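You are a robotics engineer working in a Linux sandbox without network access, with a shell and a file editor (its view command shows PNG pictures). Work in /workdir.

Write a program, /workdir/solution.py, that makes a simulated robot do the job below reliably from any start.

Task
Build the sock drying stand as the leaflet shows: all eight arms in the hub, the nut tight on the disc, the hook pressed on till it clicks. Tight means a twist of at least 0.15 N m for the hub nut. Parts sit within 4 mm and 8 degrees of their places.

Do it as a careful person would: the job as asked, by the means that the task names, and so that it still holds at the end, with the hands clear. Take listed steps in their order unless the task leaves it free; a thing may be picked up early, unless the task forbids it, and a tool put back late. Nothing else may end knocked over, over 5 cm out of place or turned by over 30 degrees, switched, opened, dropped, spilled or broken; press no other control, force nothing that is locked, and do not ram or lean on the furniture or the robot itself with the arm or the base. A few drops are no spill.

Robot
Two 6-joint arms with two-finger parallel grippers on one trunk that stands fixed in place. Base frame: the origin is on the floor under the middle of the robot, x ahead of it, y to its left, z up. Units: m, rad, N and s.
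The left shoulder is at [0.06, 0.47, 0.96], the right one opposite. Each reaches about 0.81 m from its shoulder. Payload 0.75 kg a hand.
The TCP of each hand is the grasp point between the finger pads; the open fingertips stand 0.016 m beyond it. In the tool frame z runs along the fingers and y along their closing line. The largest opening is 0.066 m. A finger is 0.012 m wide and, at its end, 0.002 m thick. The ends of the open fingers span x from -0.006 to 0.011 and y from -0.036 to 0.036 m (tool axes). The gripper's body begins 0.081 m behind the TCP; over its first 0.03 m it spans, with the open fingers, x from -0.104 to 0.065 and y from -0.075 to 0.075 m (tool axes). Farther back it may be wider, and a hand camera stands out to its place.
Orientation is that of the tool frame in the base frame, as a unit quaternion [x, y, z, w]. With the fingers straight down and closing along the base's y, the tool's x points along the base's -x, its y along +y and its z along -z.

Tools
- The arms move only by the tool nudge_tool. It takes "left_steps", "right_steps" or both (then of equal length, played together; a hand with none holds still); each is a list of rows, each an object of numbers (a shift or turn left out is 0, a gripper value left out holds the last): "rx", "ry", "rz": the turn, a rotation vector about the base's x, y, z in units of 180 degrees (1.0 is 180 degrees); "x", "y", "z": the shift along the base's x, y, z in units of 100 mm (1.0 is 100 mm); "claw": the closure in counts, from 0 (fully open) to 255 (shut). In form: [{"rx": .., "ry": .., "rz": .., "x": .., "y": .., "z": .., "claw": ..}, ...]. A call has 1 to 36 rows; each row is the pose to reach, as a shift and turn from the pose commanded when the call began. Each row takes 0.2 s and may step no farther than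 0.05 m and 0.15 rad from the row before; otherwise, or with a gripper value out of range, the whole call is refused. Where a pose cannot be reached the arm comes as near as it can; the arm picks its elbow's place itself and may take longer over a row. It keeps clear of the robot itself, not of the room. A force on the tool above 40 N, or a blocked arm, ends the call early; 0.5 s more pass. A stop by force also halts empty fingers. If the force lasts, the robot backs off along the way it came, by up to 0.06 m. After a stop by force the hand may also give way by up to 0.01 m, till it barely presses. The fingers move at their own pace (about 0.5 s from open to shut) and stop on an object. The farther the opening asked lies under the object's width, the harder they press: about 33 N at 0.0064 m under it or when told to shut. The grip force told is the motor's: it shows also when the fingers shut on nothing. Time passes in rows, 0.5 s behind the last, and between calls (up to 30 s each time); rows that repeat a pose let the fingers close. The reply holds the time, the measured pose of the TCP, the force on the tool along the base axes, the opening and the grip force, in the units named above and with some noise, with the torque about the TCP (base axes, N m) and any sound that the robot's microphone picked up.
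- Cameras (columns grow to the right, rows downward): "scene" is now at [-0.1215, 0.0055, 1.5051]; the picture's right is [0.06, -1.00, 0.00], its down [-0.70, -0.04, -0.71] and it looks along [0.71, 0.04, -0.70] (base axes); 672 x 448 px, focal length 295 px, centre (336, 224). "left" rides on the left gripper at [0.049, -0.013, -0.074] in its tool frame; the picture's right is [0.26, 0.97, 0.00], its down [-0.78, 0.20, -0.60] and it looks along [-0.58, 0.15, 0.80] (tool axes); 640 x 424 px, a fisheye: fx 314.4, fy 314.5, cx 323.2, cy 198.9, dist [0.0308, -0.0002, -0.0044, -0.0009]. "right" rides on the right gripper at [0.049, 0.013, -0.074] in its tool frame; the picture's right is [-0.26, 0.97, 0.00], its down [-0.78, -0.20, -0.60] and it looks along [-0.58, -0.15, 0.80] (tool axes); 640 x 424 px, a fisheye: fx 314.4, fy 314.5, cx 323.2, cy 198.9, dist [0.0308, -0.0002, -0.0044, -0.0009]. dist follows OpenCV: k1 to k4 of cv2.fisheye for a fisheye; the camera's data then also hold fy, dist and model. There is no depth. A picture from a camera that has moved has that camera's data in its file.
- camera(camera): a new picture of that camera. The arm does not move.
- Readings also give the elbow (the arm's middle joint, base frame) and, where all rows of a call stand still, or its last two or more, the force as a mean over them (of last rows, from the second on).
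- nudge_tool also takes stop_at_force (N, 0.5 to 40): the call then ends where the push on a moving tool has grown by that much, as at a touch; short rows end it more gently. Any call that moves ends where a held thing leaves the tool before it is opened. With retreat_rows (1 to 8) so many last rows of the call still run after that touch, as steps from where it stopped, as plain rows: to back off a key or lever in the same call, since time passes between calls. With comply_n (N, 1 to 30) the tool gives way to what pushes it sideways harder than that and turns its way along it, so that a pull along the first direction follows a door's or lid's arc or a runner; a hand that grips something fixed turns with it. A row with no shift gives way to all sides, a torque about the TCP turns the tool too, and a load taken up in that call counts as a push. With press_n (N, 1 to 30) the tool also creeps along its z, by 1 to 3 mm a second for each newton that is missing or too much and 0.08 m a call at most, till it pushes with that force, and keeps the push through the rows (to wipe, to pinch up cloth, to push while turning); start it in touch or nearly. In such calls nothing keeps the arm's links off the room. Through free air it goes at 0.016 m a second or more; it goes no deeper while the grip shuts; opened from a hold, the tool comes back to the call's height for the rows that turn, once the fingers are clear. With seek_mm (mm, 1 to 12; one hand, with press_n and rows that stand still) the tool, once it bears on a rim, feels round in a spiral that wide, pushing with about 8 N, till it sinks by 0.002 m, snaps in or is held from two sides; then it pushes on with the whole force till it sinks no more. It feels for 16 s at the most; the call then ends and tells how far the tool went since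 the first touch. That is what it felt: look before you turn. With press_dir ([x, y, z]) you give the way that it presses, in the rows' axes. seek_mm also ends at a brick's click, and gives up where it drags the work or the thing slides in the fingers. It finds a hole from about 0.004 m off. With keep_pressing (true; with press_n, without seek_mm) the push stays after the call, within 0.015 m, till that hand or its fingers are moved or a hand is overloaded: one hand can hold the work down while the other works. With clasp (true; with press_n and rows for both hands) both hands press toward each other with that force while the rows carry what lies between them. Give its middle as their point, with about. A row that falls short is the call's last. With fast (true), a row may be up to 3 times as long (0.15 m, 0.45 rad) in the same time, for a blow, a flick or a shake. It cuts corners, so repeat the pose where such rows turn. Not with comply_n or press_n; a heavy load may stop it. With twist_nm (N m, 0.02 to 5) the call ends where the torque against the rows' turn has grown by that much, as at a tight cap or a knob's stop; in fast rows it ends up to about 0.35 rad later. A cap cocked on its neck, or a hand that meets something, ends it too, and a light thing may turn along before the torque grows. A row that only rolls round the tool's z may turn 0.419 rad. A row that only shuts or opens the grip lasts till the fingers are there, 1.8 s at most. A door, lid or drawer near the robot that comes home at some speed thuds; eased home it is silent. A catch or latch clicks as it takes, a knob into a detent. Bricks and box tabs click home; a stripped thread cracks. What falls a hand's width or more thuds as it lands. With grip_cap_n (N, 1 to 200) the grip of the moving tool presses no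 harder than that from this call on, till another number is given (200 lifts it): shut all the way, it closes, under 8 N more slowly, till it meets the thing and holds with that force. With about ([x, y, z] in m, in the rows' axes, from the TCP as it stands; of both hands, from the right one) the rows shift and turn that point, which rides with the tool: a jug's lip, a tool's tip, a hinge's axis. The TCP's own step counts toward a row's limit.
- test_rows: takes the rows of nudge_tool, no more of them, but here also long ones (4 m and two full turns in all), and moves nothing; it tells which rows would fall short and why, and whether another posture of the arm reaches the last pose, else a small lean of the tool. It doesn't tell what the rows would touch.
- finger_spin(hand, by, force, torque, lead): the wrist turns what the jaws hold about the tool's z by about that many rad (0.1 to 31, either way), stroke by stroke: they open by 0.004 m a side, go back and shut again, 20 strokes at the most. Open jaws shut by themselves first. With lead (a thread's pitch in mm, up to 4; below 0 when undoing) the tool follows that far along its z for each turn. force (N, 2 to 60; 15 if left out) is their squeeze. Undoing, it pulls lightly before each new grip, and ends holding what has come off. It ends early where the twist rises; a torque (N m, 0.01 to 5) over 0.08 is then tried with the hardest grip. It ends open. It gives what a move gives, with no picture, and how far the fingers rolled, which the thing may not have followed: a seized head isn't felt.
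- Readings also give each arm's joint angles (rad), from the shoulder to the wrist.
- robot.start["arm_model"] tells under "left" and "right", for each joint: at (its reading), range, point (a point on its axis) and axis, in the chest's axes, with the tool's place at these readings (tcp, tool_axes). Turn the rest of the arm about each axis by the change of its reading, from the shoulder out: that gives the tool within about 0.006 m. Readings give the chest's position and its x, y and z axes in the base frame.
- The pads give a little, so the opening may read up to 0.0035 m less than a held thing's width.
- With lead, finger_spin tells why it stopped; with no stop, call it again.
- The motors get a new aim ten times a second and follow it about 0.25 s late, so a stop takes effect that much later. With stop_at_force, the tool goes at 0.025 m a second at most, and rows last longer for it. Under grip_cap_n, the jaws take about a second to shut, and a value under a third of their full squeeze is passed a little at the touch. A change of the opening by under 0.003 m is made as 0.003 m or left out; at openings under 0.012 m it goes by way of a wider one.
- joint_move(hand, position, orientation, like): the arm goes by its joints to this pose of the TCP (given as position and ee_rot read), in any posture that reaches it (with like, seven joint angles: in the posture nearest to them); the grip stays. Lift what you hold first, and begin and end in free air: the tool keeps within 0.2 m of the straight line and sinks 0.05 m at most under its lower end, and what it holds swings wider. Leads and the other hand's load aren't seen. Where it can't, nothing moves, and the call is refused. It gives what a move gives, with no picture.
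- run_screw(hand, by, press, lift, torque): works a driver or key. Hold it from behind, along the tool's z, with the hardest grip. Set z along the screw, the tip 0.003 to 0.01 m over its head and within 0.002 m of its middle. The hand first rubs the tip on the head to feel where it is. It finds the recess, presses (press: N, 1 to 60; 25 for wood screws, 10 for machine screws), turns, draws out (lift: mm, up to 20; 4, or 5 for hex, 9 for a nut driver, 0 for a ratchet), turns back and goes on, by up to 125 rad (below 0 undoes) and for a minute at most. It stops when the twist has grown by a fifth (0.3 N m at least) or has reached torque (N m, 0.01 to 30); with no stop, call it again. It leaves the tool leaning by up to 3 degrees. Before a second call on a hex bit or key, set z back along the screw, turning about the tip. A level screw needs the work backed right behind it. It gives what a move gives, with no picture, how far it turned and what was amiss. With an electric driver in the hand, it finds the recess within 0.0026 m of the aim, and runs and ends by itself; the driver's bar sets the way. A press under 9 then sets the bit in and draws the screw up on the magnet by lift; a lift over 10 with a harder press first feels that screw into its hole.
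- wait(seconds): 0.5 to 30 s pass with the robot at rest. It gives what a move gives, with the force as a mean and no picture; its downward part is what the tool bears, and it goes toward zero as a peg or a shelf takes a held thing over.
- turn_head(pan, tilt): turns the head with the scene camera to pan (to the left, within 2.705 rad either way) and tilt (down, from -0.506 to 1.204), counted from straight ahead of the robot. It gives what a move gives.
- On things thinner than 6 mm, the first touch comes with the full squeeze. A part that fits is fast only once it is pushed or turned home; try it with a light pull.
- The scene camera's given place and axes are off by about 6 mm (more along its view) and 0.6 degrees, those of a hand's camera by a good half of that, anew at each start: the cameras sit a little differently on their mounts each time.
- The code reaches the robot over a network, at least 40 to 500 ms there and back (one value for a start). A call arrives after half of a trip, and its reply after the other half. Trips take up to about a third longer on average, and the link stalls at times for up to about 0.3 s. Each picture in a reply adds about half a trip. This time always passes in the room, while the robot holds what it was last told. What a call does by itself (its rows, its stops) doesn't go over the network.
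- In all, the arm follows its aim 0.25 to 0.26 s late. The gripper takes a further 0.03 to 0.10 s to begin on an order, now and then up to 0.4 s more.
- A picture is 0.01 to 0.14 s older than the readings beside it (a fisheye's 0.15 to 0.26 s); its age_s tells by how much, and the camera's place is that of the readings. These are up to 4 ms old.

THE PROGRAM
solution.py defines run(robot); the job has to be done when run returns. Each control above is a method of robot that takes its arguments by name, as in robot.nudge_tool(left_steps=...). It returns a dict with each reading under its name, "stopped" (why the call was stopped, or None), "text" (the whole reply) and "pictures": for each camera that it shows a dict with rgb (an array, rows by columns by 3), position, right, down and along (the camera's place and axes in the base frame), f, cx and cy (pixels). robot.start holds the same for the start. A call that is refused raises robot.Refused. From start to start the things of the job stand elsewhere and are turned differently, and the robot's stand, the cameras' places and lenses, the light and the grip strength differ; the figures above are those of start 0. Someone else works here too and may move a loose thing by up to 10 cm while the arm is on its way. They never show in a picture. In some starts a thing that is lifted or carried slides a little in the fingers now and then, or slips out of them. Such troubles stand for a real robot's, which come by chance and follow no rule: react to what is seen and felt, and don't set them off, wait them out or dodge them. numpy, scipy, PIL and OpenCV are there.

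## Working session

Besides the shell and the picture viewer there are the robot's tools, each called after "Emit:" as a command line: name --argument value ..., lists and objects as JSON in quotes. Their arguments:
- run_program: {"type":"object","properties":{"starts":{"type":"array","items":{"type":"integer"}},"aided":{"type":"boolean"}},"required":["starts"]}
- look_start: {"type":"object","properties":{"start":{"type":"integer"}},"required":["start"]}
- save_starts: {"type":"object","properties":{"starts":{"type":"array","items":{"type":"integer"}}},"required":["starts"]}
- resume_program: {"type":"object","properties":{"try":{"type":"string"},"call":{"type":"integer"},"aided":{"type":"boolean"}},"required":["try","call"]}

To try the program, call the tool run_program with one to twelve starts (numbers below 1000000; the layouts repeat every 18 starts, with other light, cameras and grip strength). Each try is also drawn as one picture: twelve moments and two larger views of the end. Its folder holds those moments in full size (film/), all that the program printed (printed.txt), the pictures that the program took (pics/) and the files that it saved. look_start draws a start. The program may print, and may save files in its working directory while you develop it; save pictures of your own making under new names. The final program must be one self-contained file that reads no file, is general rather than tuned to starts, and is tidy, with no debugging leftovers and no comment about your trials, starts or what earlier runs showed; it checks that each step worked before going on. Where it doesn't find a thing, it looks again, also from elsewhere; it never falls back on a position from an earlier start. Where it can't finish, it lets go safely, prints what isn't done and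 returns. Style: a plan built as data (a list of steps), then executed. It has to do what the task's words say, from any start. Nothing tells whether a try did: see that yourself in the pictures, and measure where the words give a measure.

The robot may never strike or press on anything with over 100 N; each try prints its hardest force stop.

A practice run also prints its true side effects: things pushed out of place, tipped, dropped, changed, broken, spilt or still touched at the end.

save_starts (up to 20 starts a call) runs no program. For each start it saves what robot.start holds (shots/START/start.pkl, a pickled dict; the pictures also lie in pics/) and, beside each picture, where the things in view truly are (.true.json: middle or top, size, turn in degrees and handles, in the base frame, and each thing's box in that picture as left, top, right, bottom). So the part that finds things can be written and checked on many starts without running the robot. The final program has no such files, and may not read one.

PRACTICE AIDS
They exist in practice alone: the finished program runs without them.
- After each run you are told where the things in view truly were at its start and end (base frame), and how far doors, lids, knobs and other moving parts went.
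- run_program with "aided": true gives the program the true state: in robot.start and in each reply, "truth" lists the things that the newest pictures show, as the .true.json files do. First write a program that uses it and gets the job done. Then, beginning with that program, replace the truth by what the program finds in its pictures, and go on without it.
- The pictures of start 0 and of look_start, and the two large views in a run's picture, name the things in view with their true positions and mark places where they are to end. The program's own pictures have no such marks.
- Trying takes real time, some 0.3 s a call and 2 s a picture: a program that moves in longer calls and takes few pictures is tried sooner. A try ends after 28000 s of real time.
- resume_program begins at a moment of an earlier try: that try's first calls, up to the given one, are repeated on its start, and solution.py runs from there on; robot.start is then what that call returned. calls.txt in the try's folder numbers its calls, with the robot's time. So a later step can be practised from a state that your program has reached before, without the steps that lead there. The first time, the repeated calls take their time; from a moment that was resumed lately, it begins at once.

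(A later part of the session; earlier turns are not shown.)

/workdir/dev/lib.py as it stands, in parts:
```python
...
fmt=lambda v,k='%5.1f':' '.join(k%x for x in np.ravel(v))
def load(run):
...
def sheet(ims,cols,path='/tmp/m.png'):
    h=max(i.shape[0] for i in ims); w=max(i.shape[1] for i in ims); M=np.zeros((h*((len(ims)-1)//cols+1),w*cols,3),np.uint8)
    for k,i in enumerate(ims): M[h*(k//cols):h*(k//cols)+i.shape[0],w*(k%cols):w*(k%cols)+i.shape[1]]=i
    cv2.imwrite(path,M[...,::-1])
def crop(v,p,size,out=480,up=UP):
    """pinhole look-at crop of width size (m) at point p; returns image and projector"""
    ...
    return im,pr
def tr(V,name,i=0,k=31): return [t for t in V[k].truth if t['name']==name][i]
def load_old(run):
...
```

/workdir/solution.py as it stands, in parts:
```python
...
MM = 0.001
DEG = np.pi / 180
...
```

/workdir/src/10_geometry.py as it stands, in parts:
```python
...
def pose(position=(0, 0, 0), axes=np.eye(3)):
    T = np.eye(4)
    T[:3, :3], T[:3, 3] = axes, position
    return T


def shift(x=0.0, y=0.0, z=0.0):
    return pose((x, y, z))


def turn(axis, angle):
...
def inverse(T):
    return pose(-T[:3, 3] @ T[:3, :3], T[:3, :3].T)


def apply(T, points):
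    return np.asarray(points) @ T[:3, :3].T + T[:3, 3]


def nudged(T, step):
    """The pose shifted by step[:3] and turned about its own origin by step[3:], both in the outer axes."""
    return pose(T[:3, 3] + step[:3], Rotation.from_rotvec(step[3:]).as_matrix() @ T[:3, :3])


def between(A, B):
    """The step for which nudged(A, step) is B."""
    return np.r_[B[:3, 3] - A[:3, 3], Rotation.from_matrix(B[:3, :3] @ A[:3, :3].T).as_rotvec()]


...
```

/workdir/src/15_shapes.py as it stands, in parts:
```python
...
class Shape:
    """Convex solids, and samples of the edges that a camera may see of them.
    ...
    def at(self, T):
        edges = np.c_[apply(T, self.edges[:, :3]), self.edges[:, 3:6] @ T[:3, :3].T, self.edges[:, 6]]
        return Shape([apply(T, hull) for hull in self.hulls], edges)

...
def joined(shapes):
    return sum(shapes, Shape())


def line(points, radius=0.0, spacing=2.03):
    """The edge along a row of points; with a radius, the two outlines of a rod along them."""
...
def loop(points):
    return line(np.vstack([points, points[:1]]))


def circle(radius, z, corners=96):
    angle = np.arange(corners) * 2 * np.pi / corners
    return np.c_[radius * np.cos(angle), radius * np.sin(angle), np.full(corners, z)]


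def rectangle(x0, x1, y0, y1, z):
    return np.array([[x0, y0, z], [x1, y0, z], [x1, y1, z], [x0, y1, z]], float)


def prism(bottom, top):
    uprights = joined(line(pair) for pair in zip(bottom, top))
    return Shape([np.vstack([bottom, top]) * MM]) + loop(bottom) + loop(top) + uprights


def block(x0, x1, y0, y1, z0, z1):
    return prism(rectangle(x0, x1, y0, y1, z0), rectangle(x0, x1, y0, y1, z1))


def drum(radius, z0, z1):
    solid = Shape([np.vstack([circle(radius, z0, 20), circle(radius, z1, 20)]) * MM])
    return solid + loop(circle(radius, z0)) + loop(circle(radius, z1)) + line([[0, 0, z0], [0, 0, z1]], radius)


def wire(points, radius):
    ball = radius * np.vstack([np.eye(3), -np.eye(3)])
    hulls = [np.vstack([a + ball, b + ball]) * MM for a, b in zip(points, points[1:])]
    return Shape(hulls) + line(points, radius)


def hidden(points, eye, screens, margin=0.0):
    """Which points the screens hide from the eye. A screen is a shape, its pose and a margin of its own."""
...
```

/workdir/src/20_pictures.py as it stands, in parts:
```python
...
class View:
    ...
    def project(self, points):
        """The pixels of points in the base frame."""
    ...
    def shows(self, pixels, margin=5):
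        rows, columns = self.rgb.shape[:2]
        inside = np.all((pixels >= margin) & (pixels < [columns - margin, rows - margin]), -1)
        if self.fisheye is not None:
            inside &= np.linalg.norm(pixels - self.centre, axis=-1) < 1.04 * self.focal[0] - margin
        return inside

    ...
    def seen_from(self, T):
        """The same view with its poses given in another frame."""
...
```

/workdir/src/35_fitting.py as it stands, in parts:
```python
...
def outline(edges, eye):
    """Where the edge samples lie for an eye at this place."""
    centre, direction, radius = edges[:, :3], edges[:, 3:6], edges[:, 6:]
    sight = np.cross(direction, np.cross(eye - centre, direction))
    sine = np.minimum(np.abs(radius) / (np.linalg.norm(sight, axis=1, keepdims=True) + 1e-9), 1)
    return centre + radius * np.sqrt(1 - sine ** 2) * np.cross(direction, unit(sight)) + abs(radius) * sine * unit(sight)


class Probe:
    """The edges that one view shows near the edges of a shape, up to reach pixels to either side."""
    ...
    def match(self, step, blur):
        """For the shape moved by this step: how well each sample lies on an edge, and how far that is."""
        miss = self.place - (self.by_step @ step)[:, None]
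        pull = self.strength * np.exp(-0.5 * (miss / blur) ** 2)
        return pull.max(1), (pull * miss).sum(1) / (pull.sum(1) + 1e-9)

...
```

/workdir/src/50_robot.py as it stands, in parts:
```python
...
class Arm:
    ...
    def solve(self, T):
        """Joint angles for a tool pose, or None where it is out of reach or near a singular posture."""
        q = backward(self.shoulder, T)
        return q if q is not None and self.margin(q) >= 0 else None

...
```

View /tmp/m.png

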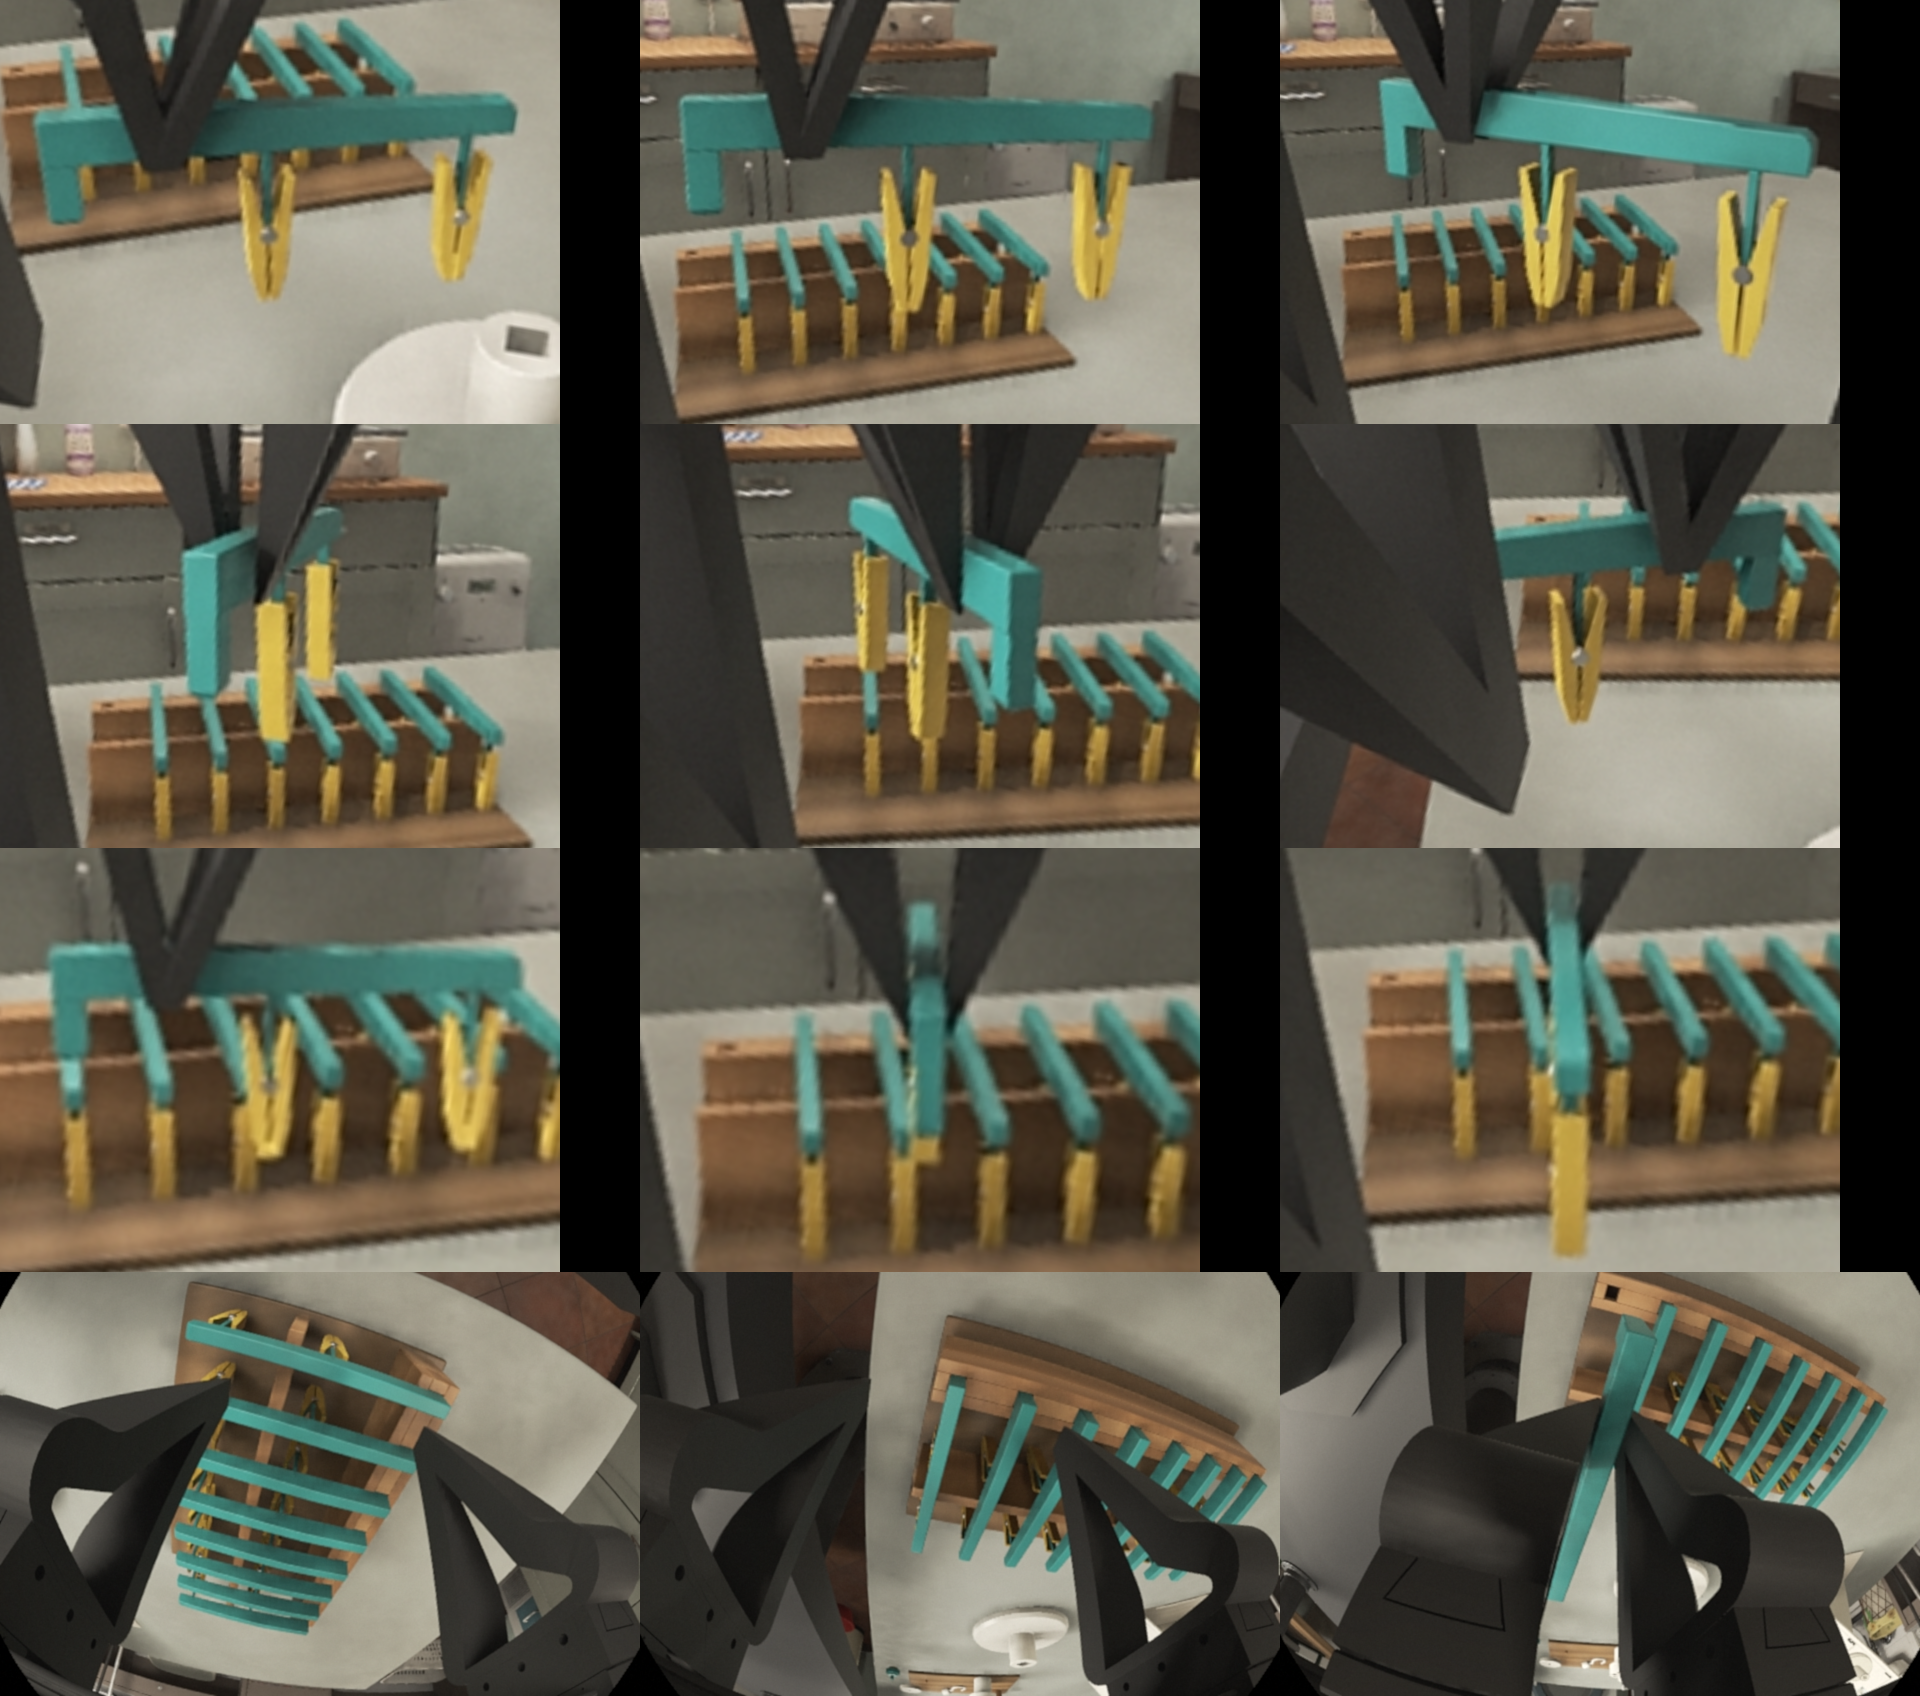

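```bash
cd /workdir && cat >> dev/lib.py <<'E'
def overlay(v,shape,T,size=None,out=400,p=None,screens=(),label=''):
    c,r=shape.ball; p=apply(T,c) if p is None else p
    im,pr=crop(v,p,size or 2.2*r,out); P=Probe(shape,T,v,screens,4)
    if P.count:
        h,_=P.match(np.zeros(6),1.0)
        for q,hh in zip(pr(P.points),h): cv2.circle(im,tuple(int(x) for x in q*16),16,(0,0,255) if hh>0.3 else (255,0,0),-1,cv2.LINE_AA,4)
    cv2.putText(im,f'{v.n}{v.camera[0]} {label}',(5,20),0,0.6,(255,0,255),1); return im
def measure(build,par,free,sets,rounds=6,stray=0.0007):
    """sets: list of [T, views]"""
    par=dict(par)
    for it in range(rounds):
        S=build(**par); Ds=[build(**{**par,k:par[k]+1e-4}).edges for k in free]; n=len(free); blur=[2,1.5,1.2,1,0.8,0.8,0.8,0.8][it]
        H=np.eye(n)/3.0**2; g=np.zeros(n); back=[]
        for s in sets:
            T,views=s[:2]; m=6+3*len(views); A=np.zeros((n+m,n+m)); b=np.zeros(n+m)
            A[n:,n:]=np.diag(np.r_[[0.01]*3,[0.05]*3,[stray]*(m-6)]**-2.)
            if len(s)==2: s.append(np.zeros((len(views),6)))
            b[n+6:]=-s[2][:,:3].ravel()/stray**2
            for k,v in enumerate(views):
                Tk=nudged(T,s[2][k]); P=Probe(S,Tk,v,(),8)
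                if not P.count: continue
                h,miss=P.match(np.zeros(6),blur); eye=apply(inverse(Tk),v.pose[:3,3]); J=np.zeros((P.count,n+m)); o=outline(S.edges[P.samples],eye)
                for j,E in enumerate(Ds): J[:,j]=np.sum((outline(E[P.samples],eye)-o)@T[:3,:3].T*P.by_step[:,:3],1)*1e4
                J[:,n:n+6]=P.by_step; J[:,n+6+3*k:n+9+3*k]=P.by_step[:,:3]; w=P.weight*h/(h+0.25)/blur**2
                A+=J.T*w@J; b+=J.T*w@miss
            L=np.linalg.inv(A[n:,n:]); H+=A[:n,:n]-A[:n,n:]@L@A[n:,:n]; g+=b[:n]-A[:n,n:]@L@b[n:]; back.append((L@b[n:],L@A[n:,:n]))
        d=np.linalg.solve(H,g)
        for k,x in zip(free,d): par[k]+=x
        for s,(u,W) in zip(sets,back):
            e=u-W@d; s[0]=nudged(s[0],e[:6]); s[2][:,:3]+=e[6:].reshape(-1,3)
    print('  '+'  '.join(f'{k}={par[k]:.2f}±{e:.2f}' for k,e in zip(free,np.sqrt(np.diag(np.linalg.inv(H))))))
    return par
def near(V,p,dmax=0.25):
    return sorted([v for v in V if np.linalg.norm(p-v.pose[:3,3])<dmax and v.shows(v.project(p),25) and not hidden(p[None],v.pose[:3,3],v.screens,0.004)[0]],key=lambda v:np.linalg.norm(p-v.pose[:3,3]))
E
cat > dev/models.py <<'E'
def sq(h,z): return rectangle(-h,h,-h,h,z)
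def foot(R,h0,R1,h1,r,H,s,hb): return drum(R,0,h0)+Shape([np.vstack([circle(R,h0,20),circle(R1,h1,20)])*MM])+loop(circle(R1,h1))+drum(r,hb,H)+loop(sq(s,H))
FOOT=dict(R=73.5,h0=10,R1=70,h1=14,r=20,H=61,s=8.5,hb=14)
def pole(s,H,c,ch): return block(-s,s,-s,s,20,H-ch)+prism(sq(s,H-ch),sq(s-c,H))
POLE=dict(s=8,H=150,c=1.5,ch=2)
def hub(r0,h0,R,h1,rb,h2,rs,H,a,b,w): return drum(r0,0,h0)+drum(R,h0,h1)+drum(rb,h1,h2)+drum(rs,h2,H)+joined(loop(rectangle(a,b,-w,w,h1)).at(turn('z',k*np.pi/4)) for k in range(8))
HUB=dict(r0=18,h0=37,R=29,h1=61,rb=11,h2=75,rs=4,H=96,a=15,b=25,w=4)
def disc(R,H,r): return drum(R,0,H)+loop(circle(r,H))
DISC=dict(R=27,H=10,r=4.6)
def lobes(R,d,z):
    c=circle(1,z,32); c[:,:2]*=(R-d+d*np.cos(np.arange(32)*np.pi/2))[:,None]; return c
def nut(R,d,h0,r1,h1,h2,rp,H): return Shape([np.vstack([circle(R-0.5,0,8),circle(R-0.5,h0,8),circle(r1,h1,8)])*MM])+loop(lobes(R,d,0))+loop(lobes(R,d,h0))+line([[0,0,0],[0,0,h0]],R-0.3)+drum(r1,h1,h2)+drum(rp,h2,H)
NUT=dict(R=15.5,d=0.7,h0=11,r1=10.5,h1=14,h2=17,rp=3.4,H=28)
def hook(r,h,r2,h2,hk,cz,cx,R,w,a0,a1,rh):
    a=np.linspace(a0,a1,14)*DEG
    return drum(r,0,h)+loop(circle(r2,h2))+loop(circle(rh,0))+wire(np.vstack([[0,0,h2],[0,0,hk],np.c_[cx+R*np.cos(a),0*a,cz+R*np.sin(a)]]),w)
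HOOK=dict(r=9,h=17,r2=6,h2=20,hk=27,cz=43.5,cx=0,R=16,w=2.6,a0=-40,a1=200,rh=4)
def parm(t,w,wt,L,h,he,d,p1,p2,pt,pb,pw,pw2,py,e):
    side=lambda y: np.array([[-t-e,y,0],[L,y,he],[L,y,h],[-t-e,y,h]])
    peg=lambda x,y: np.array([[x-pw2,y,pb],[x+pw2,y,pb],[x+pw,y,pt],[x-pw,y,pt]])
    return prism(side(-w),side(w))+block(-t,t,-wt,wt,-d,0)+joined(prism(peg(x,-py),peg(x,py)) for x in (p1,p2))
PARM=dict(t=4.7,w=3.5,wt=3.4,L=127,h=14,he=4,d=17,p1=58,p2=114,pt=-7,pb=-50,pw=8,pw2=3,py=3.5,e=0.3)
E
cat > /tmp/a.py <<'E'
exec(open('/workdir/dev/lib.py').read()); exec(open('/workdir/dev/models.py').read())
ims=[]
log,V,D=load('007_start3'); log8,V8,D8=load('007_start8')
for n,b,par,free in (('sock stand foot',foot,FOOT,'R h0 R1 h1 r s hb'),('square pole',pole,POLE,'s c ch'),('sock stand hub',hub,HUB,'r0 h0 R h1 rb h2 rs H a b w'),('locking disc',disc,DISC,'R H r'),('hub nut',nut,NUT,'R d h0 r1 h1 h2 rp H')):
  sets=[]
  for W,Vs in ((V,V[:-1]),(V8,V8[:31]+(V8[49:53] if 'foot' in n else []))):
    t=tr(W,n); T=pose([*t['centre'][:2],t['foot_top_z'][0]])@turn('z',t['yaw']*DEG); vs=near(Vs,np.array(t['centre']),0.28)
    t0=time.time(); f=fit(b(**par),T,[.003]*3+[.01,.01,.05],vs); print(n,len(vs),'q %.2f s %.0f'%(f.quality,f.support),fmt(between(T,f.pose)*1e3),'t %.2f'%(time.time()-t0)); sets.append([f.pose,vs])
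  par=measure(b,par,free.split(),sets)
  for k in (0,1,2,4): ims.append(overlay(sets[0][1][k],b(**par),nudged(sets[0][0],sets[0][2][k]),out=380))
sheet(ims,4)
E
python3 /tmp/a.py
```

```text
sock stand foot 4 q 0.40 s 560   0.8   5.1   6.3 -10.7 -13.1  21.9 t 0.29
sock stand foot 4 q 0.39 s 558  -3.5   4.8   3.4 -10.5 -12.2  17.1 t 0.25
  R=77.81±0.23  h0=8.18±0.18  R1=73.64±0.21  h1=14.66±0.15  r=20.61±0.07  s=8.26±0.05  hb=15.03±0.19Traceback (most recent call last):
  File "/tmp/a.py", line 10, in <module>
    for k in (0,1,2,4): ims.append(overlay(sets[0][1][k],b(**par),nudged(sets[0][0],sets[0][2][k]),out=380))
                                           ~~~~~~~~~~^^^
IndexError: list index out of range
```

View /tmp/m.png

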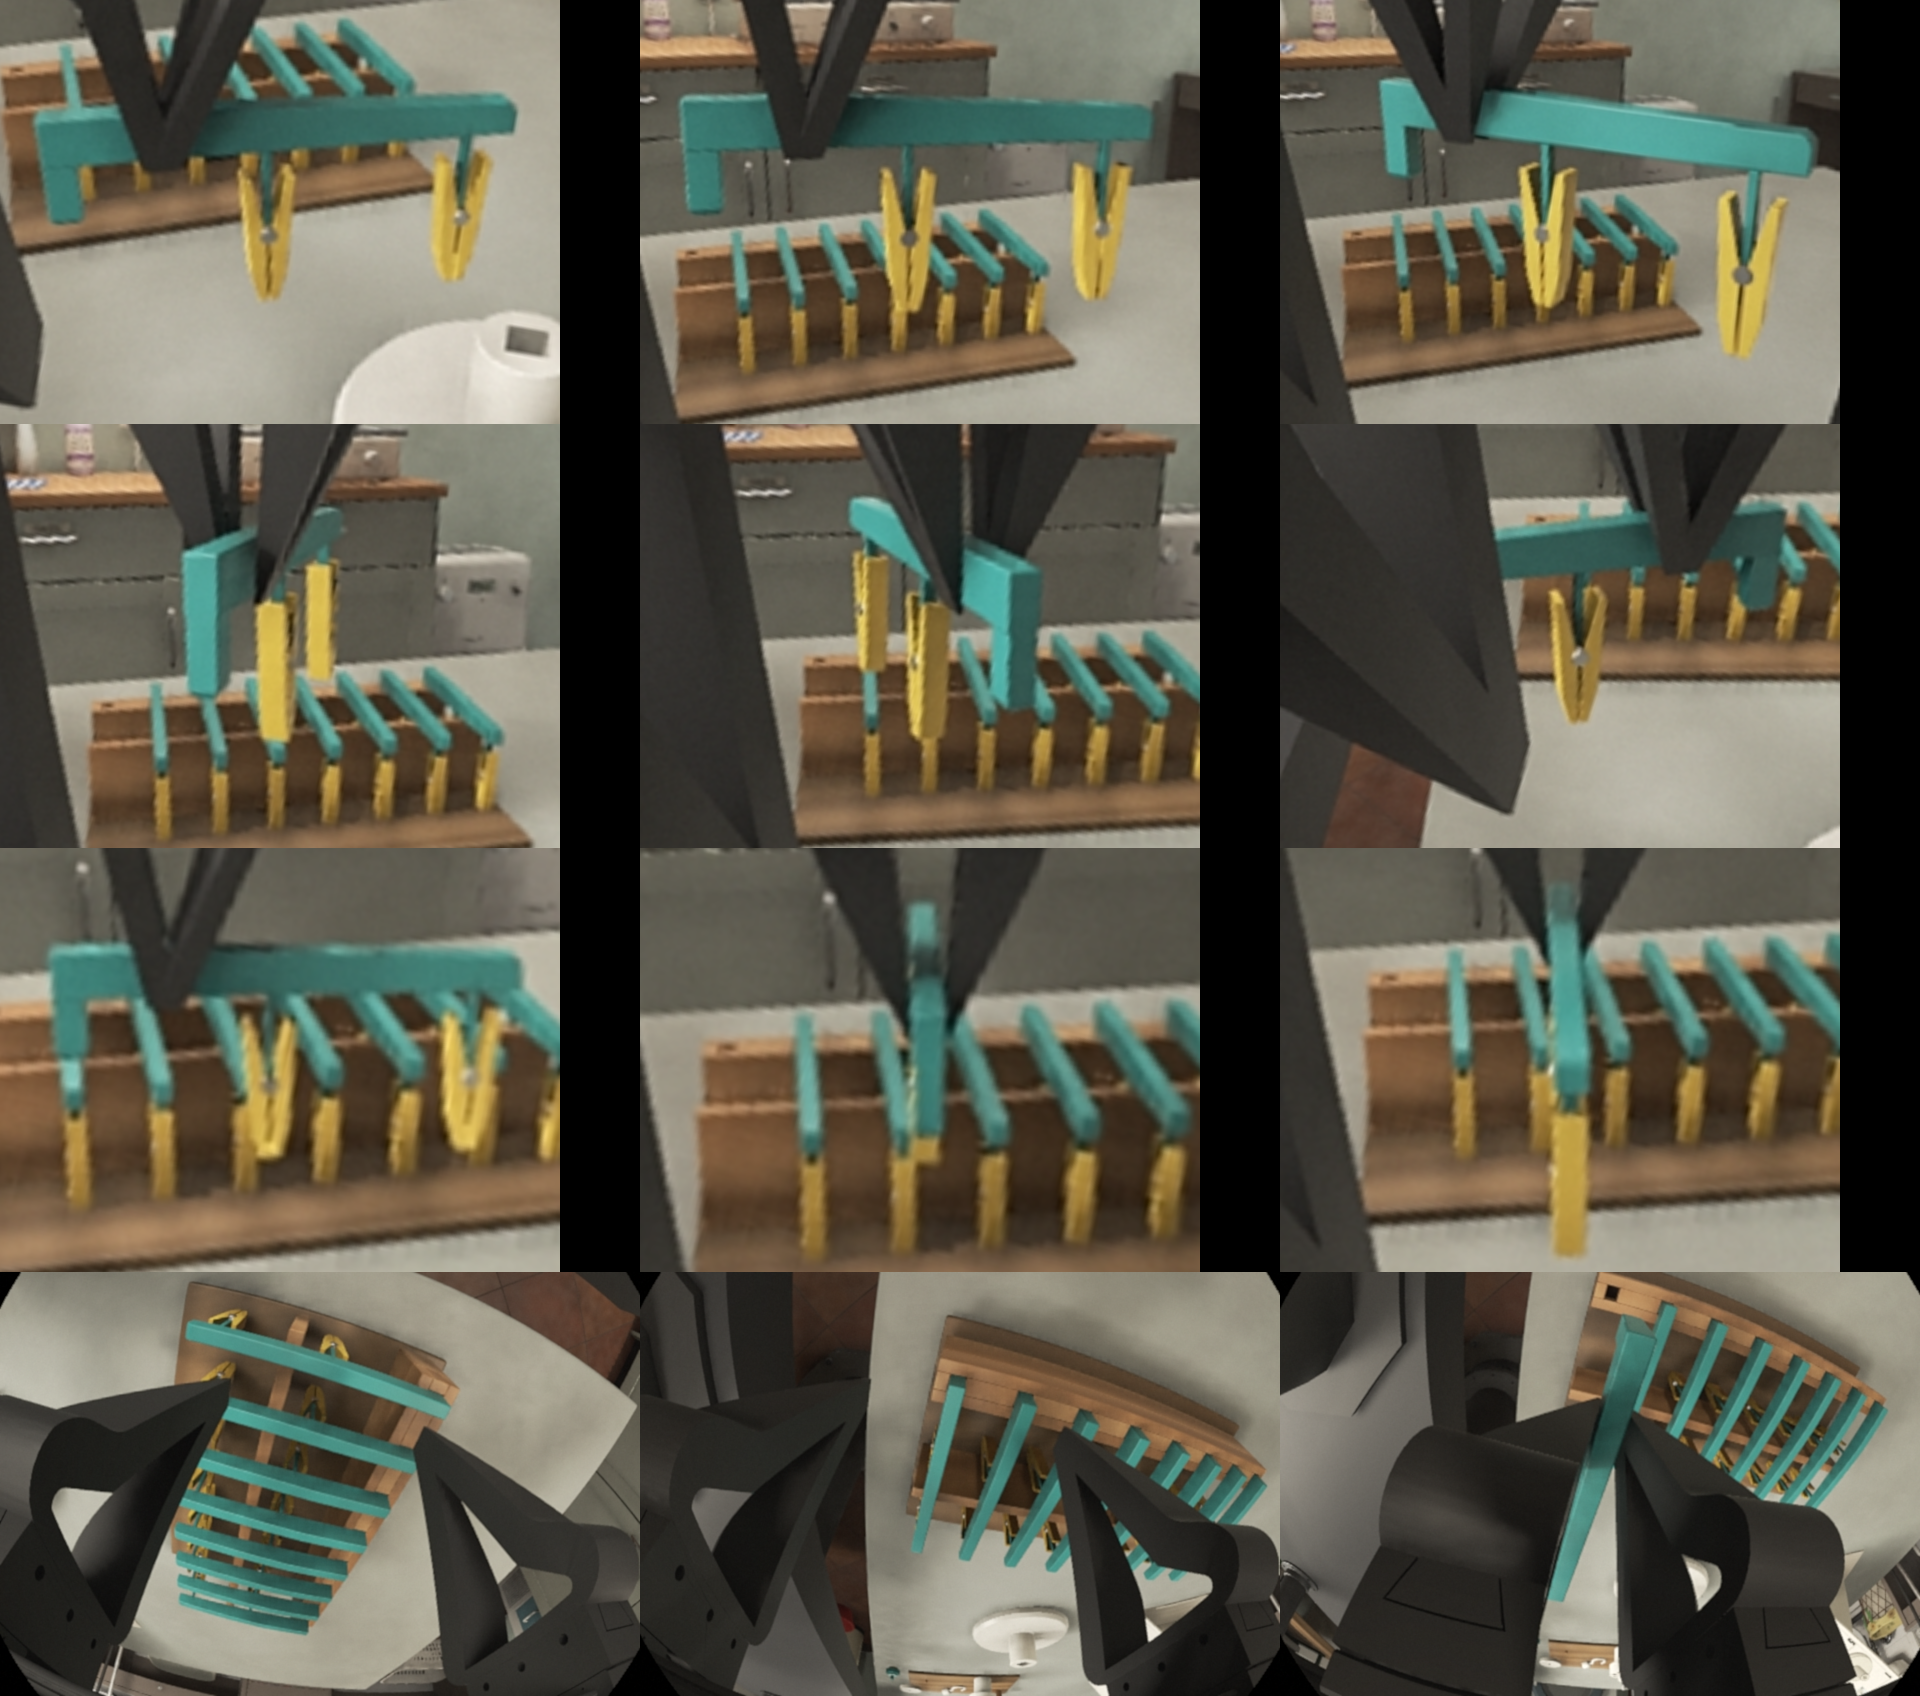

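```bash
cd /workdir && sed -i 's/0.28)/0.45)/; s/out=380/out=330/; s/R=73.5,h0=10,R1=70/R=75,h0=8,R1=71/' /tmp/a.py dev/models.py && python3 /tmp/a.py
```

```text
sock stand foot 8 q 0.47 s 966   2.3   4.2   3.7  -6.1 -10.5  16.5 t 0.47
sock stand foot 6 q 0.45 s 772  -1.7   3.5   1.2  -7.7 -10.3   5.9 t 0.33
  R=75.68±0.10  h0=9.53±0.11  R1=71.69±0.10  h1=15.89±0.09  r=20.02±0.04  s=8.03±0.04  hb=16.20±0.14
square pole 12 q 0.56 s 647   4.5   5.2   2.3   0.2   1.1  13.5 t 0.39
square pole 8 q 0.56 s 323   1.7   3.1  -0.7  -0.9   5.3  -3.0 t 0.31
  s=7.87±0.02  c=1.65±0.05  ch=2.49±0.10
sock stand hub 19 q 0.52 s 1545   3.3   4.5   3.0  -5.4   7.1  11.7 t 0.78
sock stand hub 9 q 0.57 s 562   0.4   4.4   0.4  -2.7   7.0   3.5 t 0.32
  r0=19.09±0.08  h0=37.57±0.21  R=29.04±0.04  h1=60.85±0.20  rb=10.93±0.03  h2=74.26±0.21  rs=3.71±0.04  H=95.70±0.25  a=14.76±0.05  b=24.03±0.06  w=3.69±0.03
locking disc 11 q 0.68 s 560   4.8   3.2   1.1   4.3  -8.8  -0.3 t 0.25
locking disc 4 q 0.70 s 138  -0.1   2.3   4.3  -4.9 -23.8   4.5 t 0.07
  R=26.88±0.06  H=8.83±0.12  r=4.50±0.06
hub nut 17 q 0.39 s 459   5.4   4.3   4.9  -5.5 -24.1 -213.6 t 0.37
hub nut 6 q 0.35 s 91   0.7   3.6   1.7   2.1 -11.3  -1.2 t 0.13
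  R=15.35±0.06  d=0.47±0.04  h0=8.55±0.14  r1=10.84±0.05  h1=10.34±0.17  h2=12.99±0.15  rp=3.26±0.06  H=22.21±0.21
```

View /tmp/m.png

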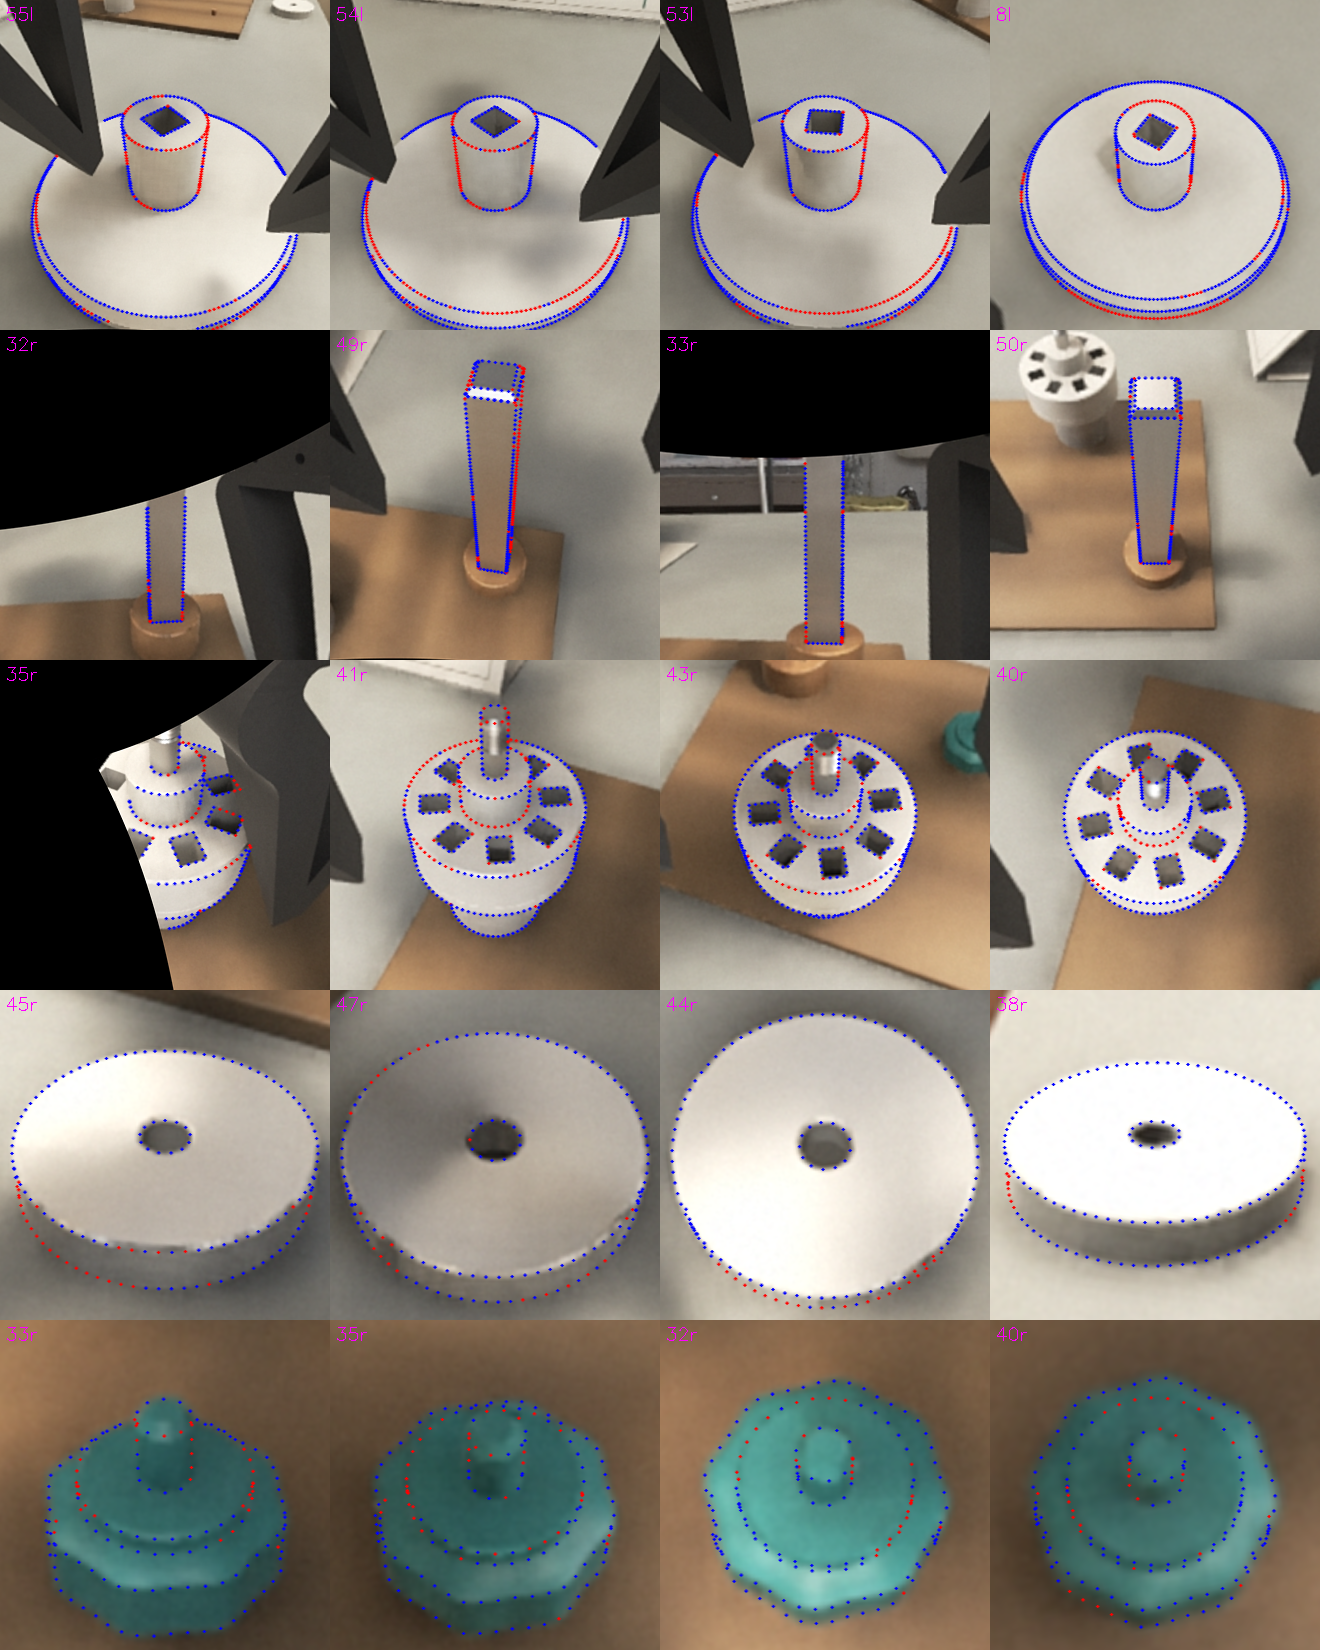

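```bash
cd /workdir && cat >> dev/models.py <<'E'
def rack(x0,x1,y,h,a0,a1,ya,H,b0,b1,yb,Hb): return block(x0,x1,-y,y,0,h)+block(a0,a1,-ya,ya,h,H)+block(b0,b1,-yb,yb,h,Hb)
RACK=dict(x0=-90,x1=90,y=140,h=8,a0=-80,a1=-54,ya=139,H=62,b0=14,b1=22,yb=139,Hb=62)
def board(x,y,h,cx,cy,r,H,px,py,pr,pH): return block(-x,x,-y,y,0,h)+drum(r,h,H).at(shift(cx*MM,cy*MM))+drum(pr,h,pH).at(shift(px*MM,py*MM))
BOARD=dict(x=85,y=125,h=8,cx=55,cy=95,r=18,H=28,px=-50,py=-80,pr=3,pH=16)
E
cat > /tmp/a.py <<'E'
exec(open('/workdir/dev/lib.py').read()); exec(open('/workdir/dev/models.py').read())
ims=[]
log,V,D=load('007_start3'); log8,V8,D8=load('007_start8'); V17=load_old('006_start17')
def tp(t): return pose([*t['centre'][:2],t['foot_top_z'][0]])@turn('z',t['yaw']*DEG)
for W in (V,V8):
    print('pole in board',fmt(apply(inverse(tp(tr(W,'hub board'))),tr(W,'square pole')['centre'])*1e3),tr(W,'hub board')['yaw']-tr(W,'square pole')['yaw'],'arms',[fmt(apply(inverse(tp(tr(W,'arm board'))),tr(W,'peg arm',i)['centre'])*1e3) for i in (0,7)])
sets=[]
for W,Vs in ((V,V[:-1]),(V8,V8[36:40])):
    t=tr(W,'sock stand hook'); vs=near(Vs,np.array(t['centre']),0.3); best=None
    for ax in (1,-1):
      for yaw in (0,180):
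        T=pose(np.add(t['centre'],[0.003,0.004,0.002]))@turn('z',(t['yaw']+yaw)*DEG)@turn('x',ax*98*DEG)@shift(z=-0.031)
        f=fit(hook(**HOOK),T,[.005,.005,.002]+[.03,.03,.1],vs)
        if best is None or f.quality>best.quality: best=f; info=(ax,yaw,fmt(between(T,f.pose)*1e3))
    print('hook',len(vs),best.quality,info); sets.append([best.pose,vs])
par=measure(hook,HOOK,'r h r2 h2 hk cz cx R w a0 rh'.split(),sets)
for k in (0,1,2,3): ims.append(overlay(sets[0][1][k],hook(**par),nudged(sets[0][0],sets[0][2][k]),out=440))
vs=[V17[k].seen_from(V17[k].hands[0][0]) for k in (11,12,13,14,15,16,18,20,22,24)]
T=pose([0.031,0,0.017],np.diag([-1,1,-1.])); f=fit(parm(**PARM),T,[.002]*3+[.02]*3,vs,stray=0.0015); print('arm',f.quality,fmt(between(T,f.pose)*1e3)); sets=[[f.pose,vs]]
par=measure(parm,PARM,'t w wt L h he d p1 p2 pt pb pw pw2 py e'.split(),sets,stray=0.0015)
for k in (0,3,5,7): ims.append(overlay(sets[0][1][k],parm(**par),nudged(sets[0][0],sets[0][2][k]),out=440,size=0.15))
for n,b,par,free in (('arm board',rack,RACK,'h a0 a1 ya H b0 b1 yb Hb'),('hub board',board,BOARD,'h cx cy r H')):
  sets=[]
  for W,Vs in ((V,V[:-1]),(V8,V8[:31])):
    t=tr(W,n); T=tp(t); vs=near(Vs,np.array(t['centre']),0.45)
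    f=fit(b(**par),T,[.003]*3+[.01,.01,.02],vs); print(n,len(vs),'q %.2f s %.0f'%(f.quality,f.support),fmt(between(T,f.pose)*1e3)); sets.append([f.pose,vs])
  par=measure(b,par,free.split(),sets)
  for k in (-3,-5): ims.append(overlay(sets[0][1][k],b(**par),nudged(sets[0][0],sets[0][2][k]),out=440))
sheet(ims,4)
E
python3 /tmp/a.py
```

```text
Traceback (most recent call last):
  File "/tmp/a.py", line 6, in <module>
    print('pole in board',fmt(apply(inverse(tp(tr(W,'hub board'))),tr(W,'square pole')['centre'])*1e3),tr(W,'hub board')['yaw']-tr(W,'square pole')['yaw'],'arms',[fmt(apply(inverse(tp(tr(W,'arm board'))),tr(W,'peg arm',i)['centre'])*1e3) for i in (0,7)])
                                               ~~^^^^^^^^^^^^^^^
  File "<string>", line 31, in tr
IndexError: list index out of range
```

```bash
cd /workdir && python3 - <<'E'
s=open('dev/lib.py').read()
s=s.replace("def tr(V,name,i=0,k=31): return [t for t in V[k].truth if t['name']==name][i]","def tr(V,name,i=0,k=31): return ([t for t in V[k].truth if t['name']==name] or [t for v in V for t in v.truth or [] if t['name']==name])[i]\ndef tp(t): return pose([*t['centre'][:2],t['foot_top_z'][0]])@turn('z',t['yaw']*DEG)")
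open('dev/lib.py','w').write(s)
E
python3 /tmp/a.py
```

```text
pole in board  44.8  90.2  83.0 0.0 arms [' -3.3 -125.5  44.0', ' -5.0 126.1  44.0']
pole in board  44.4  89.8  83.0 0.0 arms [' -5.2 -125.9  44.0', ' -3.8 126.1  44.0']
hook 6 0.38744741663340077 (1, 0, '  4.8  -0.7  -0.3 -26.6  11.0 -23.0')
hook 4 0.5122492641380774 (1, 0, '  7.8  -6.1  -4.7  45.8  68.9  95.0')
  r=8.87±0.05  h=16.16±0.13  r2=6.77±0.11  h2=17.71±0.10  hk=25.12±0.17  cz=42.50±0.13  cx=0.17±0.15  R=14.98±0.05  w=2.66±0.02  a0=-42.75±1.17  rh=3.88±0.18
arm 0.39884445679409053  -1.5   0.2  -3.3  -8.8  32.9   0.5
  t=4.36±0.09  w=3.91±0.05  wt=3.22±0.08  L=126.00±0.43  h=13.39±0.16  he=3.33±0.25  d=16.94±0.24  p1=55.93±0.19  p2=114.15±0.36  pt=-6.08±0.23  pb=-46.94±0.32  pw=7.55±0.09  pw2=4.23±0.10  py=3.91±0.08  e=0.49±0.12
arm board 5 q 0.36 s 641  -0.4   4.2   1.3   4.8  -7.1  14.5
arm board 7 q 0.35 s 849  -4.1   4.1  -1.1   7.3  -2.6  -0.5
  h=4.77±0.33  a0=-77.42±0.11  a1=-53.66±0.11  ya=136.49±0.14  H=58.99±0.35  b0=15.14±0.11  b1=24.35±0.19  yb=139.29±0.22  Hb=58.96±0.38
hub board 18 q 0.54 s 1541   4.7   4.6   1.6  -0.9  -0.6  11.1
hub board 6 q 0.58 s 476  -0.6   2.8  -0.9  -2.7   1.4  13.9
  h=6.86±0.09  cx=54.30±0.14  cy=94.64±0.18  r=18.39±0.10  H=27.33±0.22
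```

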